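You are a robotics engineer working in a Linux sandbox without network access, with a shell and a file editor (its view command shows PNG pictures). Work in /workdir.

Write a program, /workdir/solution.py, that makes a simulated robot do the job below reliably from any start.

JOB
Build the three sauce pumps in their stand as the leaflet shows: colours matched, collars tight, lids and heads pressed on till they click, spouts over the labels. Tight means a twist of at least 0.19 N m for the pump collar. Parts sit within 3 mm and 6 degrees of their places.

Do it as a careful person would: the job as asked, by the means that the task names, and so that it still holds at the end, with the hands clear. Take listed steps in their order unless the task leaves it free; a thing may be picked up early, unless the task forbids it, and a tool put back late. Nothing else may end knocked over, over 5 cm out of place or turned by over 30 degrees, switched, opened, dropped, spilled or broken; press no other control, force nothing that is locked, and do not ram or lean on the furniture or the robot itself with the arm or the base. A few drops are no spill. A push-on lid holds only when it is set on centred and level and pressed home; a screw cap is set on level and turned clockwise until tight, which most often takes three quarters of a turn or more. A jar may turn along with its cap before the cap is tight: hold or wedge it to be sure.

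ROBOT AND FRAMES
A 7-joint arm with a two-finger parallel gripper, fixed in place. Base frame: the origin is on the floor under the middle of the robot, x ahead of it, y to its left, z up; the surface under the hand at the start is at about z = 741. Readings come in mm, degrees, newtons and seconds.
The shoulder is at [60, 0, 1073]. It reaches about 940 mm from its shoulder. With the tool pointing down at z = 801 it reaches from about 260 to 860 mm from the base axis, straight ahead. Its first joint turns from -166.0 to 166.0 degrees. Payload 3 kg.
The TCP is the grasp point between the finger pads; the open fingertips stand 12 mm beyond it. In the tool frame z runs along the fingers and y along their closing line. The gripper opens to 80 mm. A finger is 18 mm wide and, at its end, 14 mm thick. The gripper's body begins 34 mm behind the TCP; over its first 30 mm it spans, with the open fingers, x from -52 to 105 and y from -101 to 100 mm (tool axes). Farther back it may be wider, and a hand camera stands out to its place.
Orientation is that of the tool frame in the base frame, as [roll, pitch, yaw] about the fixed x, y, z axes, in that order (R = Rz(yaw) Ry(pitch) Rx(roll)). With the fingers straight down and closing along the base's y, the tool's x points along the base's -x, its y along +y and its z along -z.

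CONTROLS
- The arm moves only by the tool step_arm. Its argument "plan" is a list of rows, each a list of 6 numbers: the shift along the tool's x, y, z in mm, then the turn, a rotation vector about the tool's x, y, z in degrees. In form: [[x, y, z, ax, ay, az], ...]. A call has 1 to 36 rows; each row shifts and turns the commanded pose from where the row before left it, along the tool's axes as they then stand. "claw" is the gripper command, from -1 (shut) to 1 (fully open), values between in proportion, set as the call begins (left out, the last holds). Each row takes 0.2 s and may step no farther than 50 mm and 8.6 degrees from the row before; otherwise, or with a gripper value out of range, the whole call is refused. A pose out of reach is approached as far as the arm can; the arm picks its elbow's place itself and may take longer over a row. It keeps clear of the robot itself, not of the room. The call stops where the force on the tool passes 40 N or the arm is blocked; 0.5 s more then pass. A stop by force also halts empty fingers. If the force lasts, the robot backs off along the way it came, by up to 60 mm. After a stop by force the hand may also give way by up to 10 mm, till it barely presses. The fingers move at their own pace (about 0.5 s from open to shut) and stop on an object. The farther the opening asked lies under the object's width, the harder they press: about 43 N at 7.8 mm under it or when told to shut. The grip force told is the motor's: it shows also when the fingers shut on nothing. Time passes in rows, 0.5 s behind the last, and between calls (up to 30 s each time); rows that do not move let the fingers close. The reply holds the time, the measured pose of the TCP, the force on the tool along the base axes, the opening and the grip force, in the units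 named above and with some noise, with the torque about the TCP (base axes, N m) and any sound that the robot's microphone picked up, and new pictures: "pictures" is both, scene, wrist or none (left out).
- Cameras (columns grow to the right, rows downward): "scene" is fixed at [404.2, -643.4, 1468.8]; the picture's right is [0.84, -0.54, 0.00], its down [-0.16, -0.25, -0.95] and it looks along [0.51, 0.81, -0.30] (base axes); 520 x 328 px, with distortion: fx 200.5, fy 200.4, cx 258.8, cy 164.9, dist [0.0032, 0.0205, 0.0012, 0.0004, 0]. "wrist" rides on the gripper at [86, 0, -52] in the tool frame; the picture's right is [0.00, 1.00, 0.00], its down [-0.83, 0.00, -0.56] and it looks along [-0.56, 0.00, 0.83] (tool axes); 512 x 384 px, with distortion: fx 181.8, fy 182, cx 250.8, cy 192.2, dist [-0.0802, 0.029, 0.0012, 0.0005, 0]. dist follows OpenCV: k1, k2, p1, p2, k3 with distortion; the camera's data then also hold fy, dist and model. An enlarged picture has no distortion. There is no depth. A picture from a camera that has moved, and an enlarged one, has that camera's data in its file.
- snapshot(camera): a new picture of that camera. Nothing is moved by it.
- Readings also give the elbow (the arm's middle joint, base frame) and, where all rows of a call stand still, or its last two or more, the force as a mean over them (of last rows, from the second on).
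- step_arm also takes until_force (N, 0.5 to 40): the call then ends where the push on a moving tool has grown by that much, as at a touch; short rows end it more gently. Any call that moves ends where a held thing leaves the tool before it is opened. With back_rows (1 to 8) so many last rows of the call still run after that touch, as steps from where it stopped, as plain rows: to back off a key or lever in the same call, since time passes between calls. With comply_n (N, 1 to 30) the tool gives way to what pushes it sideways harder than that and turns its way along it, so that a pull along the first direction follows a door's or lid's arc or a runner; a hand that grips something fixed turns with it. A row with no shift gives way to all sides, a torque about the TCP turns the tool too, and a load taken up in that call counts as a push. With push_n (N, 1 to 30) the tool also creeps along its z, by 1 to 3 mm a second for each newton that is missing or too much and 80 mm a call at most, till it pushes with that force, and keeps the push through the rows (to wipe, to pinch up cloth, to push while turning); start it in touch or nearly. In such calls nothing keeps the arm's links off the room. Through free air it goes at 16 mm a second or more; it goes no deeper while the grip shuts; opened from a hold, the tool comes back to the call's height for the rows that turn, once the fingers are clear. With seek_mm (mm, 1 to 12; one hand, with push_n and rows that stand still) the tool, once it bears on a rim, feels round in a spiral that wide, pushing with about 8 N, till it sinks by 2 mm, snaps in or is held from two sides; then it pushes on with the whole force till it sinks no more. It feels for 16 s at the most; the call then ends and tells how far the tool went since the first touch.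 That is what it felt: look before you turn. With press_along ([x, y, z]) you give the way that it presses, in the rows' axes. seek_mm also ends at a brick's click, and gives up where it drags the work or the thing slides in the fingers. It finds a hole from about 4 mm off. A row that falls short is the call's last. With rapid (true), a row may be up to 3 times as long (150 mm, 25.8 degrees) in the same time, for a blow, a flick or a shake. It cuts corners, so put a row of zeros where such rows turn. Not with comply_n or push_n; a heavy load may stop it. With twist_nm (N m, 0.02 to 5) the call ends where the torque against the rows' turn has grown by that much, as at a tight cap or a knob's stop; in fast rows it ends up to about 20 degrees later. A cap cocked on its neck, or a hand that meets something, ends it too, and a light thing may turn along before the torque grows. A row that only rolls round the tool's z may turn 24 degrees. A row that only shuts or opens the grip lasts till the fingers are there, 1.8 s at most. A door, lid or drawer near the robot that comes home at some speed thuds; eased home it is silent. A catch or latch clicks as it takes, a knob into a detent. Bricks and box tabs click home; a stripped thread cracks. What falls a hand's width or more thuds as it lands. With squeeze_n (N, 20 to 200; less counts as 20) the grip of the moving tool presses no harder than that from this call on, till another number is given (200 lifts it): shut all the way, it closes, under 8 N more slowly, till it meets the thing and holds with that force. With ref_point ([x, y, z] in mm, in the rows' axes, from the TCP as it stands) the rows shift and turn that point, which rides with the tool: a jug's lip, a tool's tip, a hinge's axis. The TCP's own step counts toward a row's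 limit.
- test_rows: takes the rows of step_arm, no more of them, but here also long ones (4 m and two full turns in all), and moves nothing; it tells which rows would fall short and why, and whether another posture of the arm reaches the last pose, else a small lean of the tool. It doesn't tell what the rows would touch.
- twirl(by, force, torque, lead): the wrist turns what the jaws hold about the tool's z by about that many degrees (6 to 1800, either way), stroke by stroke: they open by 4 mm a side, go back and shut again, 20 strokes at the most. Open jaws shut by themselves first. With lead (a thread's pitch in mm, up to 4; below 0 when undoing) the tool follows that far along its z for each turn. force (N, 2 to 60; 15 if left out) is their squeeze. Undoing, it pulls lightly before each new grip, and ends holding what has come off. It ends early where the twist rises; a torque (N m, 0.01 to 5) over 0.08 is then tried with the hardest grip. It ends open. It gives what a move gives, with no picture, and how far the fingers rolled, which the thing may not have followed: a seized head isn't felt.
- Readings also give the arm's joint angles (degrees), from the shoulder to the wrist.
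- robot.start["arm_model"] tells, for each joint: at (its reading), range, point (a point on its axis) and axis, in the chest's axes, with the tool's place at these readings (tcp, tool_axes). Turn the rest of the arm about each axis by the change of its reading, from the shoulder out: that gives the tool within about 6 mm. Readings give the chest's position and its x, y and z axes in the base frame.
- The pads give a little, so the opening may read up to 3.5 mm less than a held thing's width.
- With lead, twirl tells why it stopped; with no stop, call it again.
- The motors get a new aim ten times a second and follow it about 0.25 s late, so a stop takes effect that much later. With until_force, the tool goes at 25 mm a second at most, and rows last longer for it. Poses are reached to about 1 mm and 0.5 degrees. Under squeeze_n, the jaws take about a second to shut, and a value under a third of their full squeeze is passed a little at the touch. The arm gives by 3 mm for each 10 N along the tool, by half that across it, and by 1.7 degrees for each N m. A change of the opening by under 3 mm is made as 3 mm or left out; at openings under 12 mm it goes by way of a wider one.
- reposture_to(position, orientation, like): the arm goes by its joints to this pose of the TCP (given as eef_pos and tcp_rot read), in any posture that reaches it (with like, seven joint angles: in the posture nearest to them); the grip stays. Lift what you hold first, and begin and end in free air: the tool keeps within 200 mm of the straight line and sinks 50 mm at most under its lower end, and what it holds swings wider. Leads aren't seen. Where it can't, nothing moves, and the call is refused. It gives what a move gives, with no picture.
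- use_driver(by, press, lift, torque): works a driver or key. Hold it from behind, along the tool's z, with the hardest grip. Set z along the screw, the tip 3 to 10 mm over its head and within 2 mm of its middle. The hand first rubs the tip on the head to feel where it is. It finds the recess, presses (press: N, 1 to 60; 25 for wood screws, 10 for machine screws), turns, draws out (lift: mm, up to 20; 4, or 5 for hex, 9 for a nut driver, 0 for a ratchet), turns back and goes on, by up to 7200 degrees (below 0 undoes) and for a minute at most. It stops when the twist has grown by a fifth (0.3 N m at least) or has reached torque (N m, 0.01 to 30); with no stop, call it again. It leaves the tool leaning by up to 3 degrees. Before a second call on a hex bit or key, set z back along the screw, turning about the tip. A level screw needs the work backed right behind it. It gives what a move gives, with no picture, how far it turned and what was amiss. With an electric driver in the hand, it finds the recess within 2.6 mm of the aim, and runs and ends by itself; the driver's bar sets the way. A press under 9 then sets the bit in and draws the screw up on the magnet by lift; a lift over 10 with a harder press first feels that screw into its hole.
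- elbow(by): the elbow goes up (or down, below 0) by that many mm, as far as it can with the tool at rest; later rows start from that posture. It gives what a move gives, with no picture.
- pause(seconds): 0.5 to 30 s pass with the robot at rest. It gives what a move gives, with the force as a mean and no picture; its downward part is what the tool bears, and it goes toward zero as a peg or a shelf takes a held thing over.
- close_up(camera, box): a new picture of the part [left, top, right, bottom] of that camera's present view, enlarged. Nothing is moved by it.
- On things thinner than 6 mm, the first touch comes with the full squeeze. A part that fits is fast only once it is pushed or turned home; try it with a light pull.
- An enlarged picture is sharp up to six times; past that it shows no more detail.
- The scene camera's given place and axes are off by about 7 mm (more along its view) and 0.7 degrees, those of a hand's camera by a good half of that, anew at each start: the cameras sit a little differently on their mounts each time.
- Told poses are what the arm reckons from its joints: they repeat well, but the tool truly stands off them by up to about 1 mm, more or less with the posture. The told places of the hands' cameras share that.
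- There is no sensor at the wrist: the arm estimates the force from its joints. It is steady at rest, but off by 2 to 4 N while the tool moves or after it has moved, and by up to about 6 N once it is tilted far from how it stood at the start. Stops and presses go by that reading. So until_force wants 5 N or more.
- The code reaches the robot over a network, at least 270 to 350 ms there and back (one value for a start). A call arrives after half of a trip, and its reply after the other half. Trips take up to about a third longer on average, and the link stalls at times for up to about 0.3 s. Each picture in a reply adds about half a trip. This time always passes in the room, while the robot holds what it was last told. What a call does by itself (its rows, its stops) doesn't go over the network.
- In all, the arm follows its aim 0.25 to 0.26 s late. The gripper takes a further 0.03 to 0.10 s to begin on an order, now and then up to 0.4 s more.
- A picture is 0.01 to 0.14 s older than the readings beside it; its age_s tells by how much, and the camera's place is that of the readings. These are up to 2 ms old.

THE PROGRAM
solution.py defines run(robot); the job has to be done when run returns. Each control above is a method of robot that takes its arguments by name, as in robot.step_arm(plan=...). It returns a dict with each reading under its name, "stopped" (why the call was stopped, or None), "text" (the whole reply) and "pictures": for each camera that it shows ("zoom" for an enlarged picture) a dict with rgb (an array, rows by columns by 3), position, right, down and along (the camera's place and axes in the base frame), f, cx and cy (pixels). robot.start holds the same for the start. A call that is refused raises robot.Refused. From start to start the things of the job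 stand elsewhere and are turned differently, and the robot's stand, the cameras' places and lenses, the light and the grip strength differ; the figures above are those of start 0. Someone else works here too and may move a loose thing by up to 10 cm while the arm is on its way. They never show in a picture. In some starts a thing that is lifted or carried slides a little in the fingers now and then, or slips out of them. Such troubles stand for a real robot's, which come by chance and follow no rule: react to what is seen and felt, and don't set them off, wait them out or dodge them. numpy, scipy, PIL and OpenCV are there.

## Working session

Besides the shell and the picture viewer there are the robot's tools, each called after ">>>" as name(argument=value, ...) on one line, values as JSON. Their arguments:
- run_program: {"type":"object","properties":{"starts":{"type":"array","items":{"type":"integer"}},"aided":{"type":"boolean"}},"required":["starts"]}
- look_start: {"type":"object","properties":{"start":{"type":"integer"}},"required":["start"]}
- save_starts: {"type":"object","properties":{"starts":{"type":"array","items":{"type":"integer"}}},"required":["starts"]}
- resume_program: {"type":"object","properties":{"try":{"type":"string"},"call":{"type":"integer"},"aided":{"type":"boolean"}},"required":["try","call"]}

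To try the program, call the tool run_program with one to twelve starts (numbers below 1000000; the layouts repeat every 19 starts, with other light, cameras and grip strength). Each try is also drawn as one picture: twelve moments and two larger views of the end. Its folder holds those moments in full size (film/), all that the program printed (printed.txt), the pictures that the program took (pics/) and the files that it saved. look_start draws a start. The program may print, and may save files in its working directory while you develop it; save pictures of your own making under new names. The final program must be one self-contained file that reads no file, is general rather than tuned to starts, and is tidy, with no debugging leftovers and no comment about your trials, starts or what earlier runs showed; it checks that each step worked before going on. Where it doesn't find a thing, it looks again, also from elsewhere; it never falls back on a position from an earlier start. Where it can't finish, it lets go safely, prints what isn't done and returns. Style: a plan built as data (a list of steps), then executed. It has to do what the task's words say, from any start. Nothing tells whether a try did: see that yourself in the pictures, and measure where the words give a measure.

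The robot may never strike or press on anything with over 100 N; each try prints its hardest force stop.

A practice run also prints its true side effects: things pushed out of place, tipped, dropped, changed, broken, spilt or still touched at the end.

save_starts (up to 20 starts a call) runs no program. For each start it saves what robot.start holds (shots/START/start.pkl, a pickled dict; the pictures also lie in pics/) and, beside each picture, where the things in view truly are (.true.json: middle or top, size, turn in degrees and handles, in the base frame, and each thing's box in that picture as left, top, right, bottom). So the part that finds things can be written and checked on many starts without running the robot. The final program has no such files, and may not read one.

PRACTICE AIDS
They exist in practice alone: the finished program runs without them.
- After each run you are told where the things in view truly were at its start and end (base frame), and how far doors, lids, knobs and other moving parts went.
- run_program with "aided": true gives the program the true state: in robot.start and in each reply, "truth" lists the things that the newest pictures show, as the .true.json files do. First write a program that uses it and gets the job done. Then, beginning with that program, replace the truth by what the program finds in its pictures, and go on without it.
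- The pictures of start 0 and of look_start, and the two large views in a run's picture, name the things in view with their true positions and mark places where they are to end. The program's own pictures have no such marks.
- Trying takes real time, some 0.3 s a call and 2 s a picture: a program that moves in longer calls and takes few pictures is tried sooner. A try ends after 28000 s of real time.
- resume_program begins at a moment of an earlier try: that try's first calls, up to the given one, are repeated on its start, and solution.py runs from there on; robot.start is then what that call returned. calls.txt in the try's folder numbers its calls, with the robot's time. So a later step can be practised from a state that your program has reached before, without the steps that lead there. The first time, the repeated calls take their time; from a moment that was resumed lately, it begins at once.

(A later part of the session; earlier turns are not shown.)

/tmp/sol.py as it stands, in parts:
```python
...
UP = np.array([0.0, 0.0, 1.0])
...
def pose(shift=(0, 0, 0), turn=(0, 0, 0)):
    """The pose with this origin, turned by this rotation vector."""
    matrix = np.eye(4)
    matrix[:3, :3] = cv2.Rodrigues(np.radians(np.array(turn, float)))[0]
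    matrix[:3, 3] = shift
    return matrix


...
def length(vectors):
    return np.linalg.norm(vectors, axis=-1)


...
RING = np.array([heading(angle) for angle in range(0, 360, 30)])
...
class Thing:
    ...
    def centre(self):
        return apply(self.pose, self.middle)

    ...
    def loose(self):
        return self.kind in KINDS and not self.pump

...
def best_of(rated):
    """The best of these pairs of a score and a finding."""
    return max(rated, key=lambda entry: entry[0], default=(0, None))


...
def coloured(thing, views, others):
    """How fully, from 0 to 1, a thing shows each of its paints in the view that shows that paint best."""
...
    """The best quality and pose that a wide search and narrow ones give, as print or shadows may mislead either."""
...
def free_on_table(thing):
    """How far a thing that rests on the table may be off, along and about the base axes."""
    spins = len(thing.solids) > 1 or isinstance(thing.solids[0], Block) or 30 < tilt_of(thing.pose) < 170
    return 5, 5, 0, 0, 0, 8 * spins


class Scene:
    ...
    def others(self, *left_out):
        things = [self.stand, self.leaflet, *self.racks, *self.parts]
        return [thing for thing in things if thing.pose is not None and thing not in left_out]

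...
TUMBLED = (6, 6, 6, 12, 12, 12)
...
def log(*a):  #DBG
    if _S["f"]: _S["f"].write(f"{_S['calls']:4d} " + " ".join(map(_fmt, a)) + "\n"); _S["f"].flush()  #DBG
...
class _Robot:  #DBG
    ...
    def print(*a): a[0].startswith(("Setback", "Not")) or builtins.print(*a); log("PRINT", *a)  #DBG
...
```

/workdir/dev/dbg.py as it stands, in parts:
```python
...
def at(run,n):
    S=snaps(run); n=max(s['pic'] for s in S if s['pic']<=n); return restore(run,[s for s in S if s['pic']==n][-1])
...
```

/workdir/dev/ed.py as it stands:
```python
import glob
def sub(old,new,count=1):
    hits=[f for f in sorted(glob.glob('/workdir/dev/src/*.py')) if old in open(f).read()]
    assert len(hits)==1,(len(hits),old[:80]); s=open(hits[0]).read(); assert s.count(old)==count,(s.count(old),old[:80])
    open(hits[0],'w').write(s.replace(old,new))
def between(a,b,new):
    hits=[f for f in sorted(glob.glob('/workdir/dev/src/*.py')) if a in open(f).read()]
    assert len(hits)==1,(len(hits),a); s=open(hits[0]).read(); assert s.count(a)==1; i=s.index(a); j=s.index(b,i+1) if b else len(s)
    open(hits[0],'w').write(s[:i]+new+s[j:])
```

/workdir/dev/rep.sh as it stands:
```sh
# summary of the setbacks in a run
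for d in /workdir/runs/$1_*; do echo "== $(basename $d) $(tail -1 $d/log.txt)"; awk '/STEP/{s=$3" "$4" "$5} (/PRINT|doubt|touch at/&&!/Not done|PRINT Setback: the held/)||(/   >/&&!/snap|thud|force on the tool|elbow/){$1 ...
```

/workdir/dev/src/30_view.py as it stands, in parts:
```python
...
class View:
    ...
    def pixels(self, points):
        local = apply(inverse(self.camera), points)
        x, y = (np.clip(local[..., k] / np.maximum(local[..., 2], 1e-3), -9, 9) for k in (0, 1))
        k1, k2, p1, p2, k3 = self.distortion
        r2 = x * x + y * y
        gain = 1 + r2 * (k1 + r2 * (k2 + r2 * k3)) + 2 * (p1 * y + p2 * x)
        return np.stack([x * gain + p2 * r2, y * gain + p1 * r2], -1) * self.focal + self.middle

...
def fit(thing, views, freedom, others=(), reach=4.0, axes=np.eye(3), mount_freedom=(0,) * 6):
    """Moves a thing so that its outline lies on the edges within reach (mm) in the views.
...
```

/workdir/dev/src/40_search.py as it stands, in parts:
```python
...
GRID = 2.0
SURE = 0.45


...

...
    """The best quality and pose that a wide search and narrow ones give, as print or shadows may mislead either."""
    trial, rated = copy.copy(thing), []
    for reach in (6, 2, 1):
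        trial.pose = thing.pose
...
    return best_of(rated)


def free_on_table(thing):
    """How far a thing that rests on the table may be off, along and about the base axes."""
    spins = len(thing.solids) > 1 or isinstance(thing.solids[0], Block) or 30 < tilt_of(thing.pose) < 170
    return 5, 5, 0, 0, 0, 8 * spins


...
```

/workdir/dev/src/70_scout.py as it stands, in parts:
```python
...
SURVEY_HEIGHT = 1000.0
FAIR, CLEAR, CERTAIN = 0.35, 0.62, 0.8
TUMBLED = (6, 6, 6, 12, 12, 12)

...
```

>>> run_program(starts=[1011,1148,216,288,404,405,406,407,408,409])

```text
start 1011: the program ran to its end; ended at 941 s after 583 calls; force stops 0; side effects: none; picture: runs/047_start1011/film.png
truly, at the start (base frame, mm): sauce stand middle [482.0, 414.0, 754.0], turned -44.0 degrees; tomato jar middle [152.0, 617.0, 778.0], turned 101.0 degrees; pump barrel middle [299.0, 417.0, 787.0], turned 126.0 degrees; pump plunger middle [482.0, 141.0, 783.0], turned -50.0 degrees; mustard jar middle [245.0, 516.0, 778.0], turned 75.0 degrees; pump barrel middle [145.0, 373.0, 787.0], turned 106.0 degrees; pump plunger middle [520.0, 94.0, 783.0], turned -50.0 degrees; barbecue jar middle [299.0, 772.0, 778.0], turned 127.0 degrees; pump barrel middle [345.0, 334.0, 787.0], turned -159.0 degrees; pump plunger middle [558.0, 48.0, 783.0], turned -50.0 degrees; tomato jar lid middle [602.0, 161.0, 743.0], turned -48.0 degrees; pump collar middle [625.0, 475.0, 743.0], turned -112.0 degrees; tomato pump head middle [565.0, 505.0, 742.0], turned 137.0 degrees; mustard jar lid middle [704.0, 240.0, 743.0], turned -51.0 degrees; pump collar middle [504.0, 248.0, 743.0], turned 136.0 degrees; mustard pump head middle [691.0, 47.0, 742.0], turned 119.0 degrees
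truly, at the end (base frame, mm): sauce stand middle [483.0, 415.0, 754.0], turned -44.0 degrees; tomato jar middle [403.0, 493.0, 784.0], turned -86.0 degrees; mustard jar middle [483.0, 416.0, 784.0], turned -96.0 degrees; pump plunger middle [482.0, 416.0, 849.0], turned 143.0 degrees; barbecue jar middle [562.0, 340.0, 784.0], turned -68.0 degrees; pump plunger middle [404.0, 493.0, 849.0], turned 171.0 degrees; tomato jar lid middle [403.0, 493.0, 838.0], turned 169.0 degrees; pump collar middle [403.0, 493.0, 851.0], turned 85.0 degrees; tomato pump head middle [387.0, 476.0, 896.0], turned -44.0 degrees; mustard jar lid middle [483.0, 416.0, 838.0], turned 152.0 degrees; pump collar middle [483.0, 416.0, 851.0], turned -75.0 degrees; mustard pump head middle [466.0, 400.0, 896.0], turned -44.0 degrees; barbecue jar lid middle [562.0, 340.0, 838.0], turned -17.0 degrees; pump collar middle [562.0, 340.0, 851.0], turned 4.0 degrees; barbecue pump head middle [547.0, 323.0, 896.0], turned -42.0 degrees; plunger drying block middle [520.0, 94.0, 746.0], turned -50.0 degrees
The three pumps are built.

start 1148: the program ran to its end; ended at 1064 s after 641 calls; force stops 0; side effects: none; picture: runs/047_start1148/film.png
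truly, at the start (base frame, mm): sauce stand middle [473.0, 432.0, 765.0], turned -39.0 degrees; tomato jar middle [113.0, 690.0, 789.0], turned 18.0 degrees; pump barrel middle [356.0, 343.0, 798.0], turned 178.0 degrees; pump plunger middle [515.0, 128.0, 794.0], turned -55.0 degrees; mustard jar middle [167.0, 558.0, 789.0], turned -39.0 degrees; pump barrel middle [456.0, 641.0, 798.0], turned -60.0 degrees; pump plunger middle [550.0, 79.0, 794.0], turned -55.0 degrees; barbecue jar middle [260.0, 613.0, 789.0], turned -52.0 degrees; pump barrel middle [344.0, 737.0, 798.0], turned -150.0 degrees; pump plunger middle [584.0, 30.0, 794.0], turned -55.0 degrees; tomato jar lid middle [646.0, 175.0, 754.0], turned -46.0 degrees; pump collar middle [563.0, 508.0, 754.0], turned 26.0 degrees; tomato pump head middle [274.0, 279.0, 752.0], turned 68.0 degrees; mustard jar lid middle [764.0, 360.0, 754.0], turned -22.0 degrees; pump collar middle [545.0, 247.0, 754.0], turned -33.0 degrees; mustard pump head middle [449.0, 214.0, 752.0], turned 150.0 degrees
truly, at the end (base frame, mm): sauce stand middle [474.0, 433.0, 765.0], turned -39.0 degrees; tomato jar middle [389.0, 503.0, 795.0], turned 170.0 degrees; pump barrel middle [559.0, 365.0, 814.0], turned -7.0 degrees; mustard jar middle [474.0, 434.0, 795.0], turned 64.0 degrees; pump plunger middle [473.0, 434.0, 860.0], turned 150.0 degrees; barbecue jar middle [559.0, 365.0, 795.0], turned 59.0 degrees; pump plunger middle [390.0, 503.0, 860.0], turned 173.0 degrees; tomato jar lid middle [389.0, 503.0, 849.0], turned 167.0 degrees; pump collar middle [559.0, 365.0, 862.0], turned 35.0 degrees; tomato pump head middle [375.0, 485.0, 906.0], turned -39.0 degrees; mustard jar lid middle [474.0, 434.0, 849.0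], turned 169.0 degrees; pump collar middle [474.0, 434.0, 862.0], turned 168.0 degrees; mustard pump head middle [459.0, 416.0, 907.0], turned -39.0 degrees; barbecue jar lid middle [559.0, 365.0, 849.0], turned -114.0 degrees; pump collar middle [389.0, 503.0, 862.0], turned -2.0 degrees; barbecue pump head middle [544.0, 347.0, 907.0], turned -39.0 degrees
The three pumps are built.

start 216: the program ran to its end; ended at 998 s after 610 calls; force stops 0; side effects: none; picture: runs/047_start216/film.png
truly, at the start (base frame, mm): sauce stand middle [576.0, 378.0, 771.0], turned -45.0 degrees; tomato jar middle [264.0, 538.0, 795.0], turned -126.0 degrees; pump barrel middle [329.0, 240.0, 804.0], turned -175.0 degrees; pump plunger middle [561.0, 92.0, 800.0], turned -43.0 degrees; mustard jar middle [283.0, 743.0, 795.0], turned -25.0 degrees; pump barrel middle [471.0, 681.0, 804.0], turned -21.0 degrees; pump plunger middle [605.0, 51.0, 800.0], turned -43.0 degrees; barbecue jar middle [388.0, 568.0, 795.0], turned -42.0 degrees; pump barrel middle [338.0, 363.0, 804.0], turned 96.0 degrees; pump plunger middle [649.0, 10.0, 800.0], turned -43.0 degrees; tomato jar lid middle [682.0, 114.0, 760.0], turned 51.0 degrees; pump collar middle [619.0, 486.0, 760.0], turned 118.0 degrees; tomato pump head middle [332.0, 474.0, 759.0], turned 116.0 degrees; mustard jar lid middle [881.0, 330.0, 760.0], turned -82.0 degrees; pump collar middle [413.0, 338.0, 760.0], turned 17.0 degrees; mustard pump head middle [430.0, 184.0, 759.0], turned -126.0 degrees
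truly, at the end (base frame, mm): sauce stand middle [577.0, 379.0, 771.0], turned -45.0 degrees; tomato jar middle [499.0, 457.0, 801.0], turned 33.0 degrees; pump plunger middle [654.0, 301.0, 866.0], turned 132.0 degrees; mustard jar middle [578.0, 379.0, 801.0], turned 87.0 degrees; pump plunger middle [577.0, 380.0, 866.0], turned 147.0 degrees; barbecue jar middle [654.0, 300.0, 801.0], turned 67.0 degrees; pump barrel middle [654.0, 300.0, 820.0], turned -127.0 degrees; pump plunger middle [499.0, 457.0, 866.0], turned 173.0 degrees; tomato jar lid middle [499.0, 457.0, 855.0], turned -105.0 degrees; pump collar middle [654.0, 300.0, 868.0], turned 148.0 degrees; tomato pump head middle [483.0, 440.0, 913.0], turned -44.0 degrees; mustard jar lid middle [578.0, 379.0, 855.0], turned 118.0 degrees; pump collar middle [578.0, 379.0, 868.0], turned 158.0 degrees; mustard pump head middle [560.0, 363.0, 913.0], turned -46.0 degrees; barbecue jar lid middle [654.0, 300.0, 855.0], turned -147.0 degrees; pump collar middle [499.0, 457.0, 868.0], turned -43.0 degrees
The three pumps are built.

start 288: the program ran to its end; ended at 1306 s after 712 calls; force stops 0; side effects: none; picture: runs/047_start288/film.png
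truly, at the start (base frame, mm): sauce stand middle [584.0, 621.0, 771.0], turned 125.0 degrees; tomato jar middle [200.0, 915.0, 795.0], turned -73.0 degrees; pump barrel middle [200.0, 692.0, 810.0], turned -49.0 degrees; pump plunger middle [516.0, 342.0, 800.0], turned -47.0 degrees; mustard jar middle [349.0, 675.0, 795.0], turned -156.0 degrees; pump barrel middle [130.0, 740.0, 804.0], turned 124.0 degrees; pump plunger middle [557.0, 299.0, 800.0], turned -47.0 degrees; barbecue jar middle [391.0, 826.0, 795.0], turned 26.0 degrees; pump barrel middle [183.0, 783.0, 804.0], turned 160.0 degrees; pump plunger middle [598.0, 255.0, 800.0], turned -47.0 degrees; tomato jar lid middle [697.0, 312.0, 760.0], turned -31.0 degrees; pump collar middle [593.0, 371.0, 760.0], turned -52.0 degrees; tomato pump head middle [439.0, 432.0, 759.0], turned 127.0 degrees; mustard jar lid middle [769.0, 439.0, 760.0], turned -76.0 degrees; pump collar middle [437.0, 550.0, 760.0], turned 142.0 degrees; mustard pump head middle [459.0, 283.0, 759.0], turned 18.0 degrees
truly, at the end (base frame, mm): sauce stand middle [566.0, 583.0, 771.0], turned 136.0 degrees; tomato jar middle [645.0, 507.0, 801.0], turned 130.0 degrees; pump plunger middle [566.0, 584.0, 866.0], turned 139.0 degrees; mustard jar middle [566.0, 584.0, 801.0], turned -16.0 degrees; pump plunger middle [486.0, 659.0, 866.0], turned 152.0 degrees; barbecue jar middle [486.0, 660.0, 801.0], turned -165.0 degrees; pump plunger middle [645.0, 507.0, 866.0], turned 160.0 degrees; tomato jar lid middle [645.0, 507.0, 855.0], turned 172.0 degrees; pump collar middle [645.0, 507.0, 868.0], turned -101.0 degrees; tomato pump head middle [661.0, 524.0, 914.0], turned 136.0 degrees; mustard jar lid middle [566.0,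 584.0, 855.0], turned 6.0 degrees; pump collar middle [566.0, 584.0, 868.0], turned -91.0 degrees; mustard pump head middle [583.0, 601.0, 914.0], turned 135.0 degrees; barbecue jar lid middle [486.0, 660.0, 855.0], turned 172.0 degrees; pump collar middle [486.0, 660.0, 868.0], turned 56.0 degrees; barbecue pump head middle [502.0, 676.0, 914.0], turned 136.0 degrees
The three pumps are built.

start 404: the program ran to its end; ended at 997 s after 608 calls; force stops 0; side effects: none; picture: runs/047_start404/film.png
truly, at the start (base frame, mm): sauce stand middle [514.0, 469.0, 773.0], turned -52.0 degrees; tomato jar middle [232.0, 761.0, 797.0], turned 138.0 degrees; pump barrel middle [144.0, 715.0, 806.0], turned -53.0 degrees; pump plunger middle [457.0, 185.0, 802.0], turned -42.0 degrees; mustard jar middle [332.0, 520.0, 797.0], turned 28.0 degrees; pump barrel middle [265.0, 360.0, 806.0], turned 39.0 degrees; pump plunger middle [502.0, 145.0, 802.0], turned -42.0 degrees; barbecue jar middle [396.0, 782.0, 797.0], turned -34.0 degrees; pump barrel middle [217.0, 415.0, 806.0], turned -99.0 degrees; pump plunger middle [547.0, 105.0, 802.0], turned -42.0 degrees; tomato jar lid middle [589.0, 205.0, 762.0], turned 43.0 degrees; pump collar middle [649.0, 508.0, 762.0], turned 66.0 degrees; tomato pump head middle [415.0, 397.0, 761.0], turned -78.0 degrees; mustard jar lid middle [716.0, 306.0, 762.0], turned -94.0 degrees; pump collar middle [515.0, 686.0, 762.0], turned -152.0 degrees; mustard pump head middle [598.0, 5.0, 761.0], turned 119.0 degrees
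truly, at the end (base frame, mm): sauce stand middle [515.0, 470.0, 773.0], turned -52.0 degrees; tomato jar middle [447.0, 556.0, 803.0], turned -74.0 degrees; pump plunger middle [582.0, 385.0, 868.0], turned 126.0 degrees; mustard jar middle [514.0, 471.0, 803.0], turned -121.0 degrees; pump plunger middle [513.0, 472.0, 868.0], turned 179.0 degrees; barbecue jar middle [583.0, 385.0, 803.0], turned -177.0 degrees; pump plunger middle [447.0, 556.0, 868.0], turned 169.0 degrees; tomato jar lid middle [447.0, 556.0, 857.0], turned 177.0 degrees; pump collar middle [447.0, 556.0, 870.0], turned -114.0 degrees; tomato pump head middle [428.0, 542.0, 916.0], turned -52.0 degrees; mustard jar lid middle [514.0, 471.0, 857.0], turned 131.0 degrees; pump collar middle [514.0, 471.0, 870.0], turned 166.0 degrees; mustard pump head middle [495.0, 458.0, 916.0], turned -53.0 degrees; barbecue jar lid middle [583.0, 385.0, 857.0], turned -121.0 degrees; pump collar middle [583.0, 385.0, 870.0], turned -174.0 degrees; barbecue pump head middle [564.0, 371.0, 916.0], turned -53.0 degrees
The three pumps are built.

start 405: the program ran to its end; ended at 921 s after 587 calls; force stops 0; side effects: none; picture: runs/047_start405/film.png
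truly, at the start (base frame, mm): sauce stand middle [383.0, 508.0, 761.0], turned -48.0 degrees; tomato jar middle [100.0, 802.0, 785.0], turned 29.0 degrees; pump barrel middle [277.0, 354.0, 795.0], turned -178.0 degrees; pump plunger middle [341.0, 261.0, 790.0], turned -63.0 degrees; mustard jar middle [135.0, 658.0, 785.0], turned 179.0 degrees; pump barrel middle [379.0, 761.0, 795.0], turned -67.0 degrees; pump plunger middle [369.0, 207.0, 790.0], turned -63.0 degrees; barbecue jar middle [257.0, 793.0, 785.0], turned -20.0 degrees; pump barrel middle [31.0, 512.0, 795.0], turned 167.0 degrees; pump plunger middle [396.0, 154.0, 790.0], turned -63.0 degrees; tomato jar lid middle [492.0, 249.0, 750.0], turned 136.0 degrees; pump collar middle [524.0, 572.0, 750.0], turned 119.0 degrees; tomato pump head middle [207.0, 467.0, 749.0], turned 148.0 degrees; mustard jar lid middle [597.0, 367.0, 750.0], turned 128.0 degrees; pump collar middle [325.0, 405.0, 750.0], turned -67.0 degrees; mustard pump head middle [208.0, 383.0, 749.0], turned -38.0 degrees
truly, at the end (base frame, mm): sauce stand middle [384.0, 508.0, 761.0], turned -48.0 degrees; tomato jar middle [311.0, 590.0, 791.0], turned 170.0 degrees; pump plunger middle [311.0, 589.0, 856.0], turned 109.0 degrees; mustard jar middle [384.0, 509.0, 791.0], turned -9.0 degrees; pump plunger middle [459.0, 428.0, 856.0], turned 119.0 degrees; barbecue jar middle [459.0, 428.0, 791.0], turned 162.0 degrees; pump barrel middle [459.0, 429.0, 810.0], turned -73.0 degrees; pump plunger middle [383.0, 509.0, 856.0], turned 133.0 degrees; tomato jar lid middle [311.0, 590.0, 845.0], turned -23.0 degrees; pump collar middle [311.0, 590.0, 858.0], turned -52.0 degrees; tomato pump head middle [294.0, 573.0,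 904.0], turned -47.0 degrees; mustard jar lid middle [384.0, 509.0, 845.0], turned -15.0 degrees; pump collar middle [459.0, 428.0, 858.0], turned 57.0 degrees; mustard pump head middle [366.0, 494.0, 904.0], turned -49.0 degrees; barbecue jar lid middle [459.0, 428.0, 845.0], turned -120.0 degrees; pump collar middle [384.0, 509.0, 858.0], turned 117.0 degrees
The three pumps are built.

start 406: the program ran to its end; ended at 944 s after 586 calls; force stops 0; side effects: none; picture: runs/047_start406/film.png
truly, at the start (base frame, mm): sauce stand middle [506.0, 376.0, 763.0], turned -45.0 degrees; tomato jar middle [193.0, 536.0, 787.0], turned -126.0 degrees; pump barrel middle [258.0, 238.0, 796.0], turned -175.0 degrees; pump plunger middle [491.0, 90.0, 792.0], turned -43.0 degrees; mustard jar middle [213.0, 741.0, 787.0], turned -25.0 degrees; pump barrel middle [400.0, 679.0, 796.0], turned -21.0 degrees; pump plunger middle [534.0, 49.0, 792.0], turned -43.0 degrees; barbecue jar middle [318.0, 566.0, 787.0], turned -42.0 degrees; pump barrel middle [267.0, 361.0, 796.0], turned 96.0 degrees; pump plunger middle [578.0, 8.0, 792.0], turned -43.0 degrees; tomato jar lid middle [611.0, 112.0, 752.0], turned 51.0 degrees; pump collar middle [548.0, 484.0, 752.0], turned 118.0 degrees; tomato pump head middle [261.0, 472.0, 750.0], turned 116.0 degrees; mustard jar lid middle [810.0, 328.0, 752.0], turned -82.0 degrees; pump collar middle [342.0, 336.0, 752.0], turned 17.0 degrees; mustard pump head middle [360.0, 182.0, 750.0], turned -126.0 degrees
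truly, at the end (base frame, mm): sauce stand middle [506.0, 377.0, 763.0], turned -45.0 degrees; tomato jar middle [428.0, 456.0, 793.0], turned 26.0 degrees; pump plunger middle [584.0, 301.0, 858.0], turned 145.0 degrees; mustard jar middle [507.0, 378.0, 793.0], turned 71.0 degrees; pump plunger middle [428.0, 455.0, 858.0], turned -178.0 degrees; barbecue jar middle [585.0, 300.0, 793.0], turned 75.0 degrees; pump plunger middle [507.0, 378.0, 858.0], turned 141.0 degrees; tomato jar lid middle [428.0, 456.0, 847.0], turned -82.0 degrees; pump collar middle [585.0, 300.0, 860.0], turned 148.0 degrees; tomato pump head middle [412.0, 439.0, 905.0], turned -44.0 degrees; mustard jar lid middle [507.0, 378.0, 847.0], turned 106.0 degrees; pump collar middle [428.0, 456.0, 860.0], turned -146.0 degrees; mustard pump head middle [490.0, 362.0, 905.0], turned -46.0 degrees; barbecue jar lid middle [585.0, 300.0, 847.0], turned -140.0 degrees; pump collar middle [507.0, 378.0, 860.0], turned -101.0 degrees; barbecue pump head middle [568.0, 284.0, 905.0], turned -45.0 degrees
The three pumps are built.

start 407: the program ran to its end; ended at 962 s after 622 calls; force stops 0; side effects: none; picture: runs/047_start407/film.png
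truly, at the start (base frame, mm): sauce stand middle [396.0, 495.0, 769.0], turned -39.0 degrees; tomato jar middle [35.0, 753.0, 793.0], turned 18.0 degrees; pump barrel middle [278.0, 406.0, 802.0], turned 178.0 degrees; pump plunger middle [438.0, 191.0, 798.0], turned -55.0 degrees; mustard jar middle [89.0, 621.0, 793.0], turned -39.0 degrees; pump barrel middle [378.0, 705.0, 802.0], turned -60.0 degrees; pump plunger middle [472.0, 142.0, 798.0], turned -55.0 degrees; barbecue jar middle [182.0, 676.0, 793.0], turned -52.0 degrees; pump barrel middle [267.0, 800.0, 802.0], turned -150.0 degrees; pump plunger middle [506.0, 93.0, 798.0], turned -55.0 degrees; tomato jar lid middle [568.0, 239.0, 758.0], turned -46.0 degrees; pump collar middle [486.0, 571.0, 758.0], turned 26.0 degrees; tomato pump head middle [197.0, 342.0, 757.0], turned 68.0 degrees; mustard jar lid middle [687.0, 423.0, 758.0], turned -22.0 degrees; pump collar middle [467.0, 310.0, 758.0], turned -33.0 degrees; mustard pump head middle [371.0, 278.0, 757.0], turned 150.0 degrees
truly, at the end (base frame, mm): sauce stand middle [396.0, 496.0, 769.0], turned -39.0 degrees; tomato jar middle [311.0, 567.0, 799.0], turned 159.0 degrees; mustard jar middle [396.0, 497.0, 799.0], turned -29.0 degrees; pump barrel middle [482.0, 425.0, 818.0], turned 86.0 degrees; pump plunger middle [396.0, 498.0, 864.0], turned 3.0 degrees; barbecue jar middle [482.0, 425.0, 799.0], turned 50.0 degrees; pump plunger middle [311.0, 567.0, 864.0], turned -180.0 degrees; tomato jar lid middle [311.0, 567.0, 853.0], turned 152.0 degrees; pump collar middle [396.0, 497.0, 866.0], turned -124.0 degrees; tomato pump head middle [296.0, 549.0, 912.0], turned -40.0 degrees; mustard jar lid middle [396.0, 497.0, 853.0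], turned 2.0 degrees; pump collar middle [482.0, 425.0, 866.0], turned 109.0 degrees; mustard pump head middle [381.0, 480.0, 911.0], turned -40.0 degrees; barbecue jar lid middle [482.0, 425.0, 853.0], turned -123.0 degrees; pump collar middle [311.0, 567.0, 866.0], turned -16.0 degrees; barbecue pump head middle [467.0, 407.0, 912.0], turned -40.0 degrees
The three pumps are built.

start 408: the program ran to its end; ended at 1014 s after 581 calls; force stops 0; side effects: none; picture: runs/047_start408/film.png
truly, at the start (base frame, mm): sauce stand middle [546.0, 441.0, 762.0], turned -51.0 degrees; tomato jar middle [499.0, 683.0, 786.0], turned 36.0 degrees; pump barrel middle [188.0, 473.0, 795.0], turned -106.0 degrees; pump plunger middle [471.0, 216.0, 791.0], turned -50.0 degrees; mustard jar middle [314.0, 718.0, 786.0], turned 101.0 degrees; pump barrel middle [163.0, 675.0, 795.0], turned 157.0 degrees; pump plunger middle [509.0, 170.0, 791.0], turned -50.0 degrees; barbecue jar middle [608.0, 553.0, 786.0], turned -49.0 degrees; pump barrel middle [313.0, 544.0, 795.0], turned -9.0 degrees; pump plunger middle [548.0, 124.0, 791.0], turned -50.0 degrees; tomato jar lid middle [628.0, 172.0, 751.0], turned -141.0 degrees; pump collar middle [665.0, 459.0, 751.0], turned 155.0 degrees; tomato pump head middle [317.0, 309.0, 750.0], turned -149.0 degrees; mustard jar lid middle [738.0, 287.0, 751.0], turned 97.0 degrees; pump collar middle [352.0, 372.0, 751.0], turned -25.0 degrees; mustard pump head middle [409.0, 271.0, 750.0], turned -42.0 degrees
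truly, at the end (base frame, mm): sauce stand middle [547.0, 441.0, 762.0], turned -51.0 degrees; tomato jar middle [478.0, 529.0, 792.0], turned -145.0 degrees; pump plunger middle [616.0, 356.0, 857.0], turned 112.0 degrees; mustard jar middle [547.0, 443.0, 792.0], turned -72.0 degrees; pump plunger middle [547.0, 443.0, 857.0], turned 156.0 degrees; barbecue jar middle [616.0, 356.0, 792.0], turned 123.0 degrees; pump plunger middle [478.0, 529.0, 857.0], turned -177.0 degrees; tomato jar lid middle [478.0, 529.0, 846.0], turned 24.0 degrees; pump collar middle [616.0, 356.0, 859.0], turned -176.0 degrees; tomato pump head middle [460.0, 514.0, 904.0], turned -52.0 degrees; mustard jar lid middle [547.0, 443.0, 846.0], turned -152.0 degrees; pump collar middle [547.0, 443.0, 859.0], turned 163.0 degrees; mustard pump head middle [528.0, 429.0, 904.0], turned -52.0 degrees; barbecue jar lid middle [616.0, 356.0, 846.0], turned -131.0 degrees; pump collar middle [478.0, 529.0, 859.0], turned -56.0 degrees; barbecue pump head middle [598.0, 342.0, 904.0], turned -51.0 degrees
The three pumps are built.

start 409: the program ran to its end; ended at 986 s after 630 calls; force stops 0; side effects: none; picture: runs/047_start409/film.png
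truly, at the start (base frame, mm): sauce stand middle [583.0, 286.0, 756.0], turned -88.0 degrees; tomato jar middle [549.0, 767.0, 780.0], turned 117.0 degrees; pump barrel middle [436.0, 408.0, 789.0], turned -142.0 degrees; pump plunger middle [335.0, 90.0, 785.0], turned -78.0 degrees; mustard jar middle [452.0, 523.0, 780.0], turned 19.0 degrees; pump barrel middle [289.0, 480.0, 789.0], turned 179.0 degrees; pump plunger middle [347.0, 31.0, 785.0], turned -78.0 degrees; barbecue jar middle [697.0, 540.0, 780.0], turned 130.0 degrees; pump barrel middle [349.0, 690.0, 789.0], turned -3.0 degrees; pump plunger middle [359.0, -27.0, 785.0], turned -78.0 degrees; tomato jar lid middle [376.0, -137.0, 745.0], turned -49.0 degrees; pump collar middle [453.0, 237.0, 745.0], turned 17.0 degrees; tomato pump head middle [348.0, 286.0, 743.0], turned -80.0 degrees; mustard jar lid middle [506.0, -50.0, 745.0], turned 76.0 degrees; pump collar middle [472.0, 332.0, 745.0], turned 59.0 degrees; mustard pump head middle [462.0, 163.0, 743.0], turned -98.0 degrees
truly, at the end (base frame, mm): sauce stand middle [583.0, 287.0, 756.0], turned -88.0 degrees; tomato jar middle [580.0, 398.0, 786.0], turned -21.0 degrees; pump plunger middle [585.0, 288.0, 851.0], turned 84.0 degrees; mustard jar middle [584.0, 288.0, 786.0], turned 176.0 degrees; barbecue jar middle [588.0, 177.0, 786.0], turned -98.0 degrees; pump plunger middle [581.0, 398.0, 851.0], turned 151.0 degrees; tomato jar lid middle [580.0, 398.0, 840.0], turned -169.0 degrees; pump collar middle [588.0, 177.0, 853.0], turned -151.0 degrees; tomato pump head middle [557.0, 398.0, 898.0], turned -89.0 degrees; mustard jar lid middle [584.0, 288.0, 840.0], turned -81.0 degrees; pump collar middle [580.0, 398.0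, 853.0], turned -114.0 degrees; mustard pump head middle [561.0, 288.0, 898.0], turned -89.0 degrees; barbecue jar lid middle [588.0, 177.0, 840.0], turned -70.0 degrees; pump collar middle [584.0, 288.0, 853.0], turned -74.0 degrees; barbecue pump head middle [565.0, 177.0, 898.0], turned -89.0 degrees; sauce pump leaflet middle [822.0, 226.0, 865.0], turned -72.0 degrees
The three pumps are built.
```

```bash
cd /workdir/dev; cp -r src src_047; sh rep.sh 047 170 9 | grep -v "three pumps"; python marg.py 047 | cut -c1-150 | awk '{split($0,a,"med="); print}' | grep -E "twist|spout|pump|grip|seat|cal" | awk '{print substr($0,1,100)}'
```

```text
== 047_start1011  583 END real 1290.03 cpu 57.49
== 047_start1148  641 END real 1442.72 cpu 72.75
      1   [install barrel barbecue] PRINT Setback: the barrel doesn't go in
== 047_start216  610 END real 1379.27 cpu 63.04
== 047_start288  712 END real 1584.62 cpu 93.72
      1   [install tomato jar] PRINT blocker barrel
== 047_start404  608 END real 1342.60 cpu 59.51
== 047_start405  587 END real 1299.96 cpu 54.84
      1   [install tomato jar] doubt barbecue jar [255.3 793.8 737.9] [225.8 719.9 737.9] 0.64
      1   [tighten collar mustard] PRINT Setback: the mustard pump is not where it was
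== 047_start406  586 END real 1336.22 cpu 63.04
== 047_start407  622 END real 1426.11 cpu 63.55
== 047_start408  581 END real 1401.94 cpu 61.94
== 047_start409  630 END real 1357.27 cpu 72.64
cal                    n= 10 med=0.97  0.95@405:44 0.96@1148:47 0.96@409:40 0.97@1011:40
grip draw:stand        n=  6 med=0.94  0.88@288:74 0.92@288:77 0.93@288:95 0.94@288:57
grip inst:barrel       n= 62 med=0.95  0.83@1148:188 0.91@407:196 0.91@409:212 0.92@408:202
grip inst:collar       n= 60 med=0.93  0.85@1148:333 0.85@1148:499 0.85@409:471 0.86@1148:330
grip inst:head         n= 67 med=0.92  0.80@1148:583 0.81@408:527 0.83@407:564 0.84@408:529
grip inst:jar          n= 62 med=0.95  0.83@288:168 0.91@1011:71 0.91@1148:80 0.91@1148:82
grip inst:lid          n= 60 med=0.96  0.89@1148:154 0.90@1148:118 0.90@288:240 0.91@216:132
grip inst:plunger      n= 60 med=0.93  0.84@1148:294 0.86@1148:296 0.86@216:283 0.86@409:267
grip set_:collar       n=  2 med=0.93  0.90@404:112 0.93@404:115
grip set_:head         n=  4 med=0.90  0.82@288:638 0.89@288:634 0.90@288:615 0.90@288:619
pump aim_:head         n= 32 med=0.91  0.86@1148:631 0.87@288:707 0.87@409:616 0.87@409:620
pump inst:barrel       n= 32 med=0.91  0.86@405:203 0.86@406:191 0.86@409:212 0.87@288:296
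pump inst:collar       n= 30 med=0.88  0.82@408:364 0.82@409:387 0.83@1148:416 0.84@288:452
pump inst:head         n= 37 med=0.89  0.75@404:592 0.77@288:677 0.78@1148:622 0.78@409:577
pump inst:jar          n= 30 med=0.95  0.88@216:114 0.89@409:120 0.90@1148:100 0.91@406:101
pump inst:lid          n= 30 med=0.91  0.74@409:158 0.81@409:139 0.82@1148:154 0.84@405:113
pump inst:plunger      n= 30 med=0.88  0.83@405:239 0.84@1011:242 0.85@1148:277 0.85@288:333
pump tigh:collar       n=123 med=0.94  0.40@405:368 0.56@405:411 0.57@407:400 0.58@216:434
seat inst:barrel       n= 30 med=1.00  0.98@288:284 0.99@1148:196 0.99@216:210 0.99@404:212
seat inst:jar          n= 30 med=0.87  0.78@409:108 0.83@1148:70 0.84@1148:88 0.84@288:135
seat inst:plunger      n= 30 med=0.97  0.90@409:273 0.92@409:291 0.94@409:255 0.95@1148:302
spout                  n= 31 med=0.94  0.84@409:617 0.85@409:608 0.89@404:607 0.90@1011:582
spouterr               n= 31 med=-0.65  -11.74@409:617 -1.90@1011:582 -1.41@216:606 -1.19@406:582
twist                  n= 32 med=0.39  0.22@407:440 0.24@407:417 0.28@1148:400 0.30@288:597
```

```bash
cd /workdir/runs; grep -B19 -A12 "doesn't go in" 047_start1148/log.txt | cut -c1-150; grep -h " twist " 047_start407/log.txt | cut -c1-190; grep -E "^ (36[0-9]|37[0-3]) " 047_start405/log.txt | cut -c1-150; cd ../dev; python dbg.py 047_start405 368 -368 411 047_start407 400 -400 047_start216 434
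```

```text
 199 confirm True [356.5 343.0 740.6] [0.07 0.17] 0.00 0.94
 201 confirm True [356.3 343.3 740.6] [-0.16 0.33] 0.00 0.95
 204 closed 30.60 [-0.40 -0.30 -0.70]
 206 grip 1 0.95 [0.7 -0.5 110.2] [0.91 -0.67 -0.58] [0.30 -0.05 -0.00]
 208 grip 1 0.97 [0.9 -0.6 110.3] [0.18 -0.03 0.19] [0.02 0.19 -0.00]
 208 pump barbecue lid 0.91 [1.0 0.27 -0.87] 94.13
 211 lower 0 0 True [0.3 -0.0 37.7] [1.1 -0.60 1.2]
 214 lower 1 0 True [-0.2 0.1 37.8] [1.0 -1.4 0.40]
 217 lower -1 0 True [0.2 0.4 37.9] [0.50 -0.80 -0.10]
 220 lower 0 1 True [0.1 0.2 38.0] [-0.80 -1.1 0.00]
 223 lower 0 -1 True [0.3 0.3 38.1] [-0.10 -0.50 -0.30]
 226 lower 2 0 True [-0.0 -0.4 38.1] [-0.20 -1.2 -0.80]
 229 lower -2 0 True [0.1 -0.2 37.7] [0.30 -1.0 0.20]
 232 lower 1.30 1.30 True [0.1 -0.4 37.7] [-0.50 -1.2 0.80]
 235 lower 1.30 -1.30 True [-0.5 -0.1 37.7] [-0.9 -1.5 0.5]
 238 lower -1.30 -1.30 True [-0.1 0.5 37.3] [-0.80 -1.1 0.20]
 241 lower -1.30 1.30 True [0.0 -0.0 37.5] [-1.0 -0.60 -0.60]
 244 lower 3 0 True [-0.5 -0.2 38.1] [-1.5 -0.3 -0.4]
 247 lower -3 0 True [0.4 0.2 36.6] [0.20 0.20 -0.50]
 248 PRINT Setback: the barrel doesn't go in
 251 grip 1 0.95 [6.2 -0.8 110.0] [5.3 -0.2 -0.4] [0.1 2.8 -0.0]
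 251 pump barbecue lid 0.90 [-1.5 -0.8 0.0] 94.14
 253 grip 1 0.94 [6.1 -0.9 110.0] [-0.07 -0.09 0.02] [0.04 -0.01 -0.00]
 253 pump barbecue lid 0.88 [-0.11 -0.17 0.25] 94.40
 256 lower 0 0 True [0.5 0.4 37.3] [-0.2 -1.6 -1.1]
 259 lower 1 0 True [0.4 0.7 37.6] [-0.20 -1.1 -0.80]
 262 lower -1 0 True [0.6 0.5 11.5] [-0.40 -0.30 0.50]
 265 seat 1.00 [-1.1 1.3 0.77] 0.14
 265 STEP install plunger tomato
 265 grasp 0.25 20.13 1 [524.2 3.2 821.1 -10.0 0.0 -0.0]
 268 confirm True [584.2 29.4 746.1] [0.78 0.60] 0.00 0.94
 270 confirm True [584.3 29.2 746.1] [0.11 -0.15] 0.00 0.97
 288 twist 884.00 [1.1 -1.4 13.0] [-0.04 -0.00 0.12] 0.13 0.03
 301 twist 881.50 [1.0 -2.8 12.9] [0.11 -0.07 -0.21] 0.15 -0.06
 314 twist 879.10 [1.7 -3.4 14.0] [-0.12 -0.03 0.01] 0.13 -0.05
 336 twist 876.20 [-1.2 -7.7 27.7] [0.43 0.43 0.46 0.34 0.33 0.29 0.12 0.12 0.36 0.36 0.50 0.79] 0.10 0.35
 369 twist 883.40 [1.6 -1.7 11.4] [0.03 0.18 0.04] 0.13 0.08
 382 twist 882.00 [1.4 -2.0 13.6] [0.00 0.09 -0.06] 0.15 0.01
 395 twist 880.50 [-3.4 -1.2 15.0] [0.15 0.20 0.36] 0.12 0.23
 417 twist 875.90 [1.0 -6.4 29.2] [0.16 0.24 0.23 0.29 0.26 0.22 0.17 0.26 0.28 0.25 0.34 0.18] 0.11 0.24
 440 twist 875.90 [0.0 -7.5 29.6] [0.24 0.21 0.24 0.21 0.13 0.22 0.21 0.22 0.15 0.17 0.27 0.35] 0.10 0.22
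 463 twist 875.80 [-1.7 -13.8 34.8] [0.40 0.45 0.29 0.29 0.51 0.67 0.46 0.47 0.32 0.40 0.78 0.89] 0.08 0.56
 497 twist 884.30 [2.0 0.6 13.4] [0.08 -0.04 0.01] 0.09 0.02
 510 twist 881.30 [-1.1 1.2 12.3] [0.11 -0.04 -0.07] 0.11 -0.00
 523 twist 880.70 [-1.9 -2.8 14.5] [-0.03 0.26 0.03] 0.14 0.08
 546 twist 880.40 [-4.9 -6.7 29.1] [0.52 0.34 0.40 0.38 0.31 0.37 0.50 0.43 0.71 0.37 0.41 0.56] 0.10 0.46
 362 lower 0 0 False [0.43 -0.04 0.60] [-0.20 -0.50 -0.30]
 364 lower 0 0 True [0.6 0.4 10.5] [0.00 -0.70 1.2]
 366 STEP tighten collar mustard
 368 pump mustard lid 0.40 [1.7 0.4 2.2] 97.26
 368 PRINT Setback: the mustard pump is not where it was
 371 pump mustard lid 0.70 [-0.1 -3.3 -0.2] 94.85
 371 pump plunger 0.88 [0.09 0.17 -0.26] 71.33 0.24
 371 pump collar 0.95 [-0.18 -0.51 -0.13] 113.69 0.26
 373 closed 40.10
```

View /workdir/v/a.png

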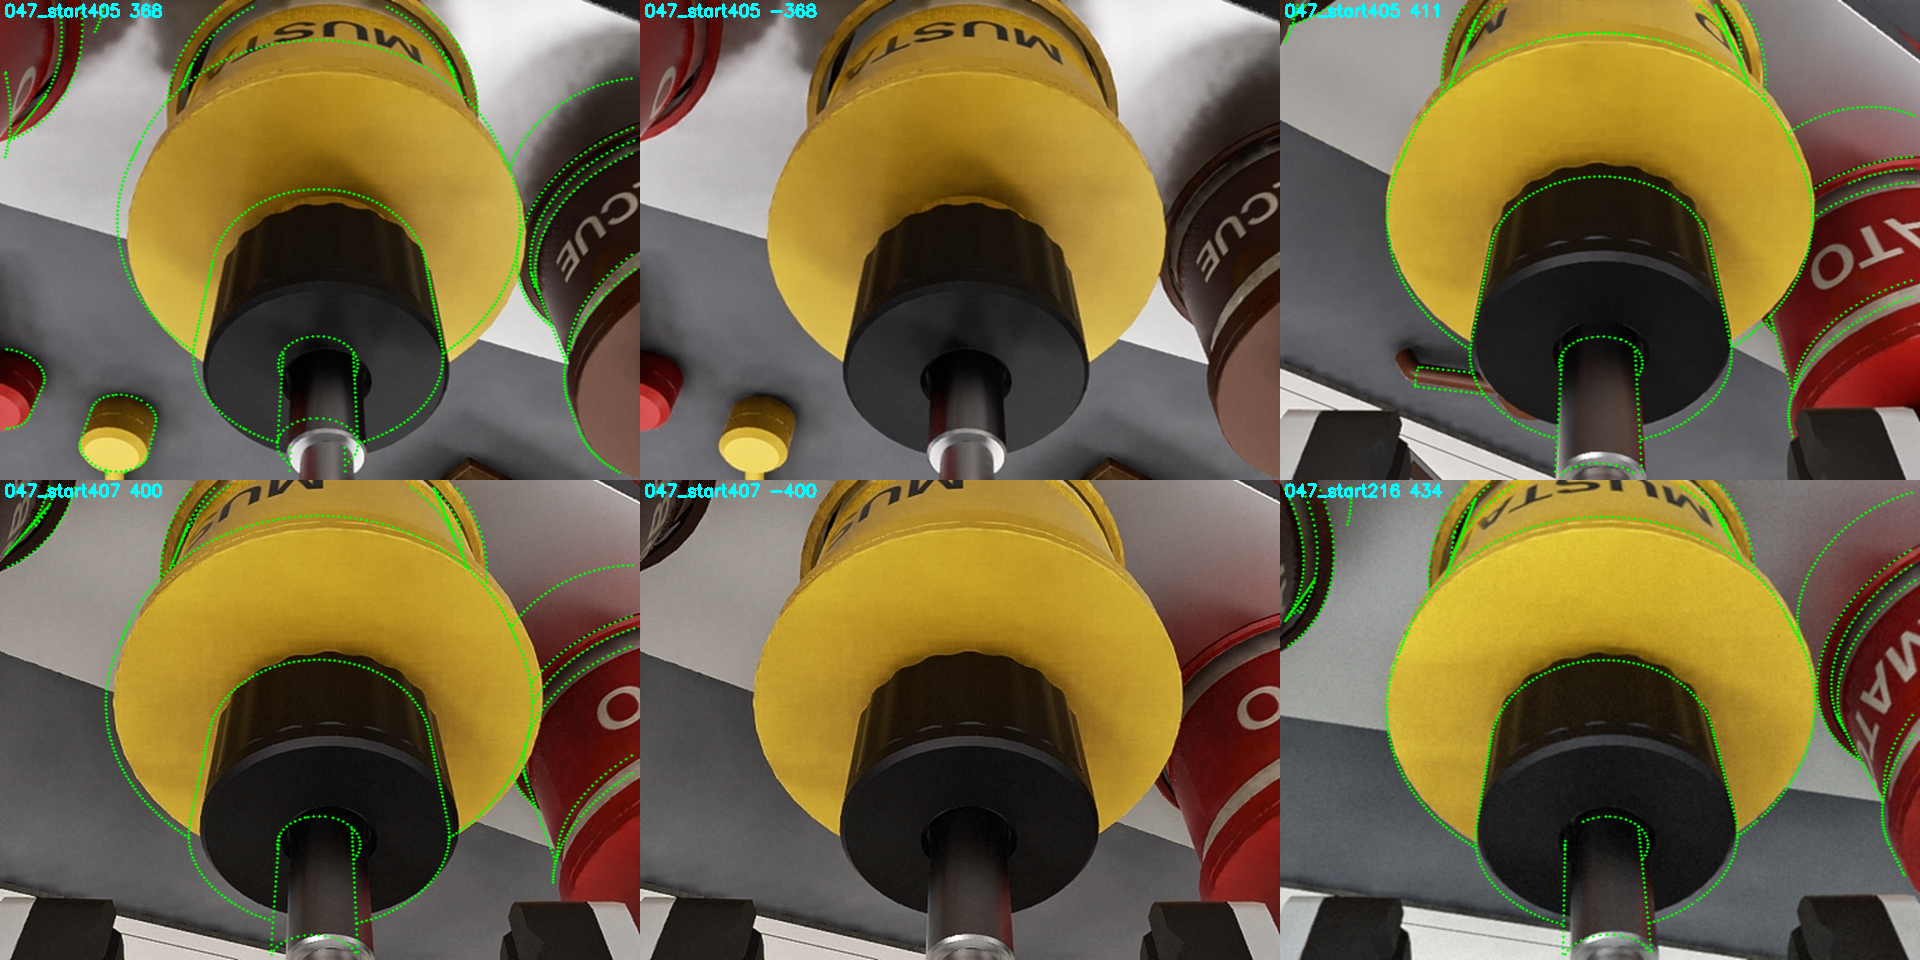

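```bash
cd /workdir/dev; cat > p.py <<'E'
from ed import *
between('''def best_fit(''','''def free_on_table''','''def best_fit(thing, view, freedom, others):
    """The best quality and pose that wide and narrow searches round a thing give, as print or shadows may mislead one."""
    trial, rated = copy.copy(thing), []
    for shift in (0 * UP, *2.5 * RING[::2]):
        for reach in (6, 2, 1):
            trial.pose = pose(shift) @ thing.pose
            rated.append((fit(trial, [view], freedom, others, reach), trial.pose))
        if best_of(rated)[0] > CERTAIN:
            break
    return best_of(rated)


''')
sub('''searches round a thing give, as print or shadows may mislead one."""''','''searches give, as print or shadows may mislead any one."""''')
sub('''SURE = 0.45
''','''
# Qualities of a fit.
FAIR, SURE, CLEAR, CERTAIN = 0.35, 0.45, 0.62, 0.8
''')
sub('''FAIR, CLEAR, CERTAIN = 0.35, 0.62, 0.8
TUMBLED''','''TUMBLED''')
E
python p.py; cat > q.py <<'E'
from dbg import *
import time
for run,n in (('047_start405',368),('047_start405',411),('047_start407',400),('047_start216',434)):
    v,sc=at(run,n); p=sc.parts[4]; t=time.time()
    q,P=best_fit(p,v,(4,4,1,0,0,0),sc.others(p)); print(run,n,round(q,2),(P-p.pose)[:3,3],round(time.time()-t,2))
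# parts that had really been moved or were absent must still fail
import re
for f in sorted(glob.glob('/workdir/runs/0[34]*_start*/log.txt')):
    run=f.split('/')[-2]; step=None
    if run=='037_start250': continue
    for l in open(f):
        w=l.split()
        if len(w)>3 and w[1]=='confirm' and w[2]=='False':
            try: v,sc=at(run,int(w[0]))
            except Exception as e: continue
            p=min((t for t in sc.others() if t.loose()),key=lambda t:length(v.pixels(t.centre())-v.size/2))
            q,P=best_fit(p,v,free_on_table(p),sc.others(p)); d=(P-p.pose)[:2,3]; p.pose=P
            print(run,w[0],p,w[3],'->',round(q,2),round(coloured(p,[v],sc.others(p)),2),d)
E
python q.py
```

```text
047_start405 368 0.89 [-0.02 -3.34 -0.02] 0.42
047_start405 411 0.92 [-0.58 -1.95 -0.29] 0.44
047_start407 400 0.92 [-1.98 -0.79  0.2 ] 0.38
047_start216 434 0.92 [-0.83 -0.88 -0.26] 0.39
031_start132 120 mustard lid 0.01 -> 0.05 0.24 [ 5.52 -3.64]
038_start250 165 barrel 0.04 -> 0.09 0.37 [-3.7  -1.54]
038_start250 663 barbecue head 0.29 -> 0.58 1.0 [0.06 5.97]
039_start402 147 barrel 0.07 -> 0.13 0.43 [1.22 5.08]
047_start288 153 barrel 0.06 -> 0.11 0.43 [2.34 3.88]
```

```bash
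cd /workdir/runs; grep -A16 "blocker barrel" 047_start288/log.txt | cut -c1-170; grep -E "^(14[3-9]|15[0-2]) " 047_start288/moves.txt | cut -c1-150; grep -A9 "STEP install barrel" 047_start288/log.txt | grep -E "STEP|grasp|spot"| cut -c1-150; cd ../dev; python dbg.py 047_start288 148 153
```

```text
 135 PRINT blocker barrel
 135 grasp 0.00 25.00 1 [793.1 81.0 858.2 0.0 0.0 -0.0]
 138 confirm True [183.3 783.9 747.2] [-0.24 0.38] 0.00 0.98
 140 confirm True [183.5 783.7 747.2] [0.18 -0.20] 0.00 0.98
 143 closed 30.40 [-0.50 -0.60 0.60]
 145 grip 1 0.95 [0.5 -0.2 110.1] [0.11 0.38 -0.37] [0.23 0.07 -0.00]
 145 spot [710.5 135.2 747.2] 0.00 [664.7 11.7 857.3 9.2 0.3 -0.1]
 148 grip 1 0.99 [0.5 -0.2 110.0] [0.04 0.00 -0.03] [-0.01 -0.01 0.00]
 153 confirm False 0.06
 156 verify 0.92 0.93 [709.5 134.6 803.7] 0.00
 157 verify 0.32 0.13 [714.7 135.1 803.7] 180.00
 157 grasp 84.71 10.15 1 [861.8 80.5 826.2 -79.2 4.5 -23.6]
 160 confirm True [200.5 915.9 747.2] [0.31 0.56] 0.00 0.99
 162 confirm True [200.8 915.7 747.2] [0.29 -0.26] 0.00 0.77
 166 closed 3.70 [-0.40 0.50 0.50]
 168 grip 44 0.83 [0.1 34.7 83.3] [0.8 -1.3 -8.8] [1.1 0.38 0.10]
 170 grip 1 0.98 [-0.1 34.8 82.6] [-0.16 0.06 -0.63] [-0.20 -0.41 0.00]
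143 step_arm 1 {'claw': -1.0} 316.0 [183.0, 784.0, 857.7] [-180.0, 0.1, -99.1] F[-0.5, -0.6, 0.6] T[0.1, -0.07, 0.05] 30.4 q[79.7, 63.5, 2.8, 49.7, -2
144 step_arm 4 {} 317.8 [183.8, 783.7, 889.6] [-180.0, 0.1, -99.1] F[-1.2, -0.1, 0.5] T[0.01, -0.16, 0.05] 30.4 q[79.6, 61.0, 3.0, 49.6, -2.8, 69.3, 1
146 step_arm 25 {} 324.4 [710.2, 135.3, 987.6] [179.9, 0.0, -159.2] F[-0.6, 1.6, 1.5] T[-0.07, -0.17, 0.09] 30.4 q[30.3, 26.1, -21.6, 97.0, 11.0, 59.0
147 step_arm 21 {'until_force': 7.0} 329.5 [710.3, 135.4, 886.6] [179.9, 0.0, -159.1] F[-0.5, 1.3, 1.6] T[-0.04, -0.07, 0.11] 30.4 q[29.5, 34.3, -20.1
149 step_arm 1 {'until_force': 7.0} 331.1 [710.3, 135.3, 886.7] [179.9, 0.0, -159.1] F[-0.4, 1.4, 1.7] T[-0.05, -0.06, 0.09] 30.4 q[29.5, 34.3, -20.1,
150 step_arm 17 {'until_force': 7.0} 335.1 [711.1, 134.9, 857.7] [179.9, 0.0, -159.1] F[-0.9, -0.5, 1.6] T[0.19, -0.12, 0.02] 30.4 q[28.6, 37.2, -18.9
151 step_arm 1 {'claw': 0.15999999999999992} 336.4 [710.5, 135.3, 857.5] [179.9, 0.0, -159.1] F[-0.7, -0.5, 1.2] T[0.17, -0.07, 0.02] 46.4 q[28.6, 37.
152 step_arm 4 {} 338.1 [710.0, 135.4, 900.8] [179.9, 0.0, -159.1] F[-0.9, -0.3, 1.0] T[0.03, -0.12, 0.08] 46.4 q[29.3, 32.9, -19.8, 100.1, 14.2, 49.5
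 248 STEP install barrel tomato
 248 grasp 0.00 24.60 1 [706.7 78.6 863.7 0.0 0.0 -0.0]
 266 STEP install barrel mustard
 266 grasp 0.00 25.00 1 [743.3 84.6 858.2 0.0 0.0 -0.0]
 284 STEP install barrel barbecue
 284 grasp 0.00 25.00 1 [663.4 11.7 858.2 0.0 0.0 -0.0]
```

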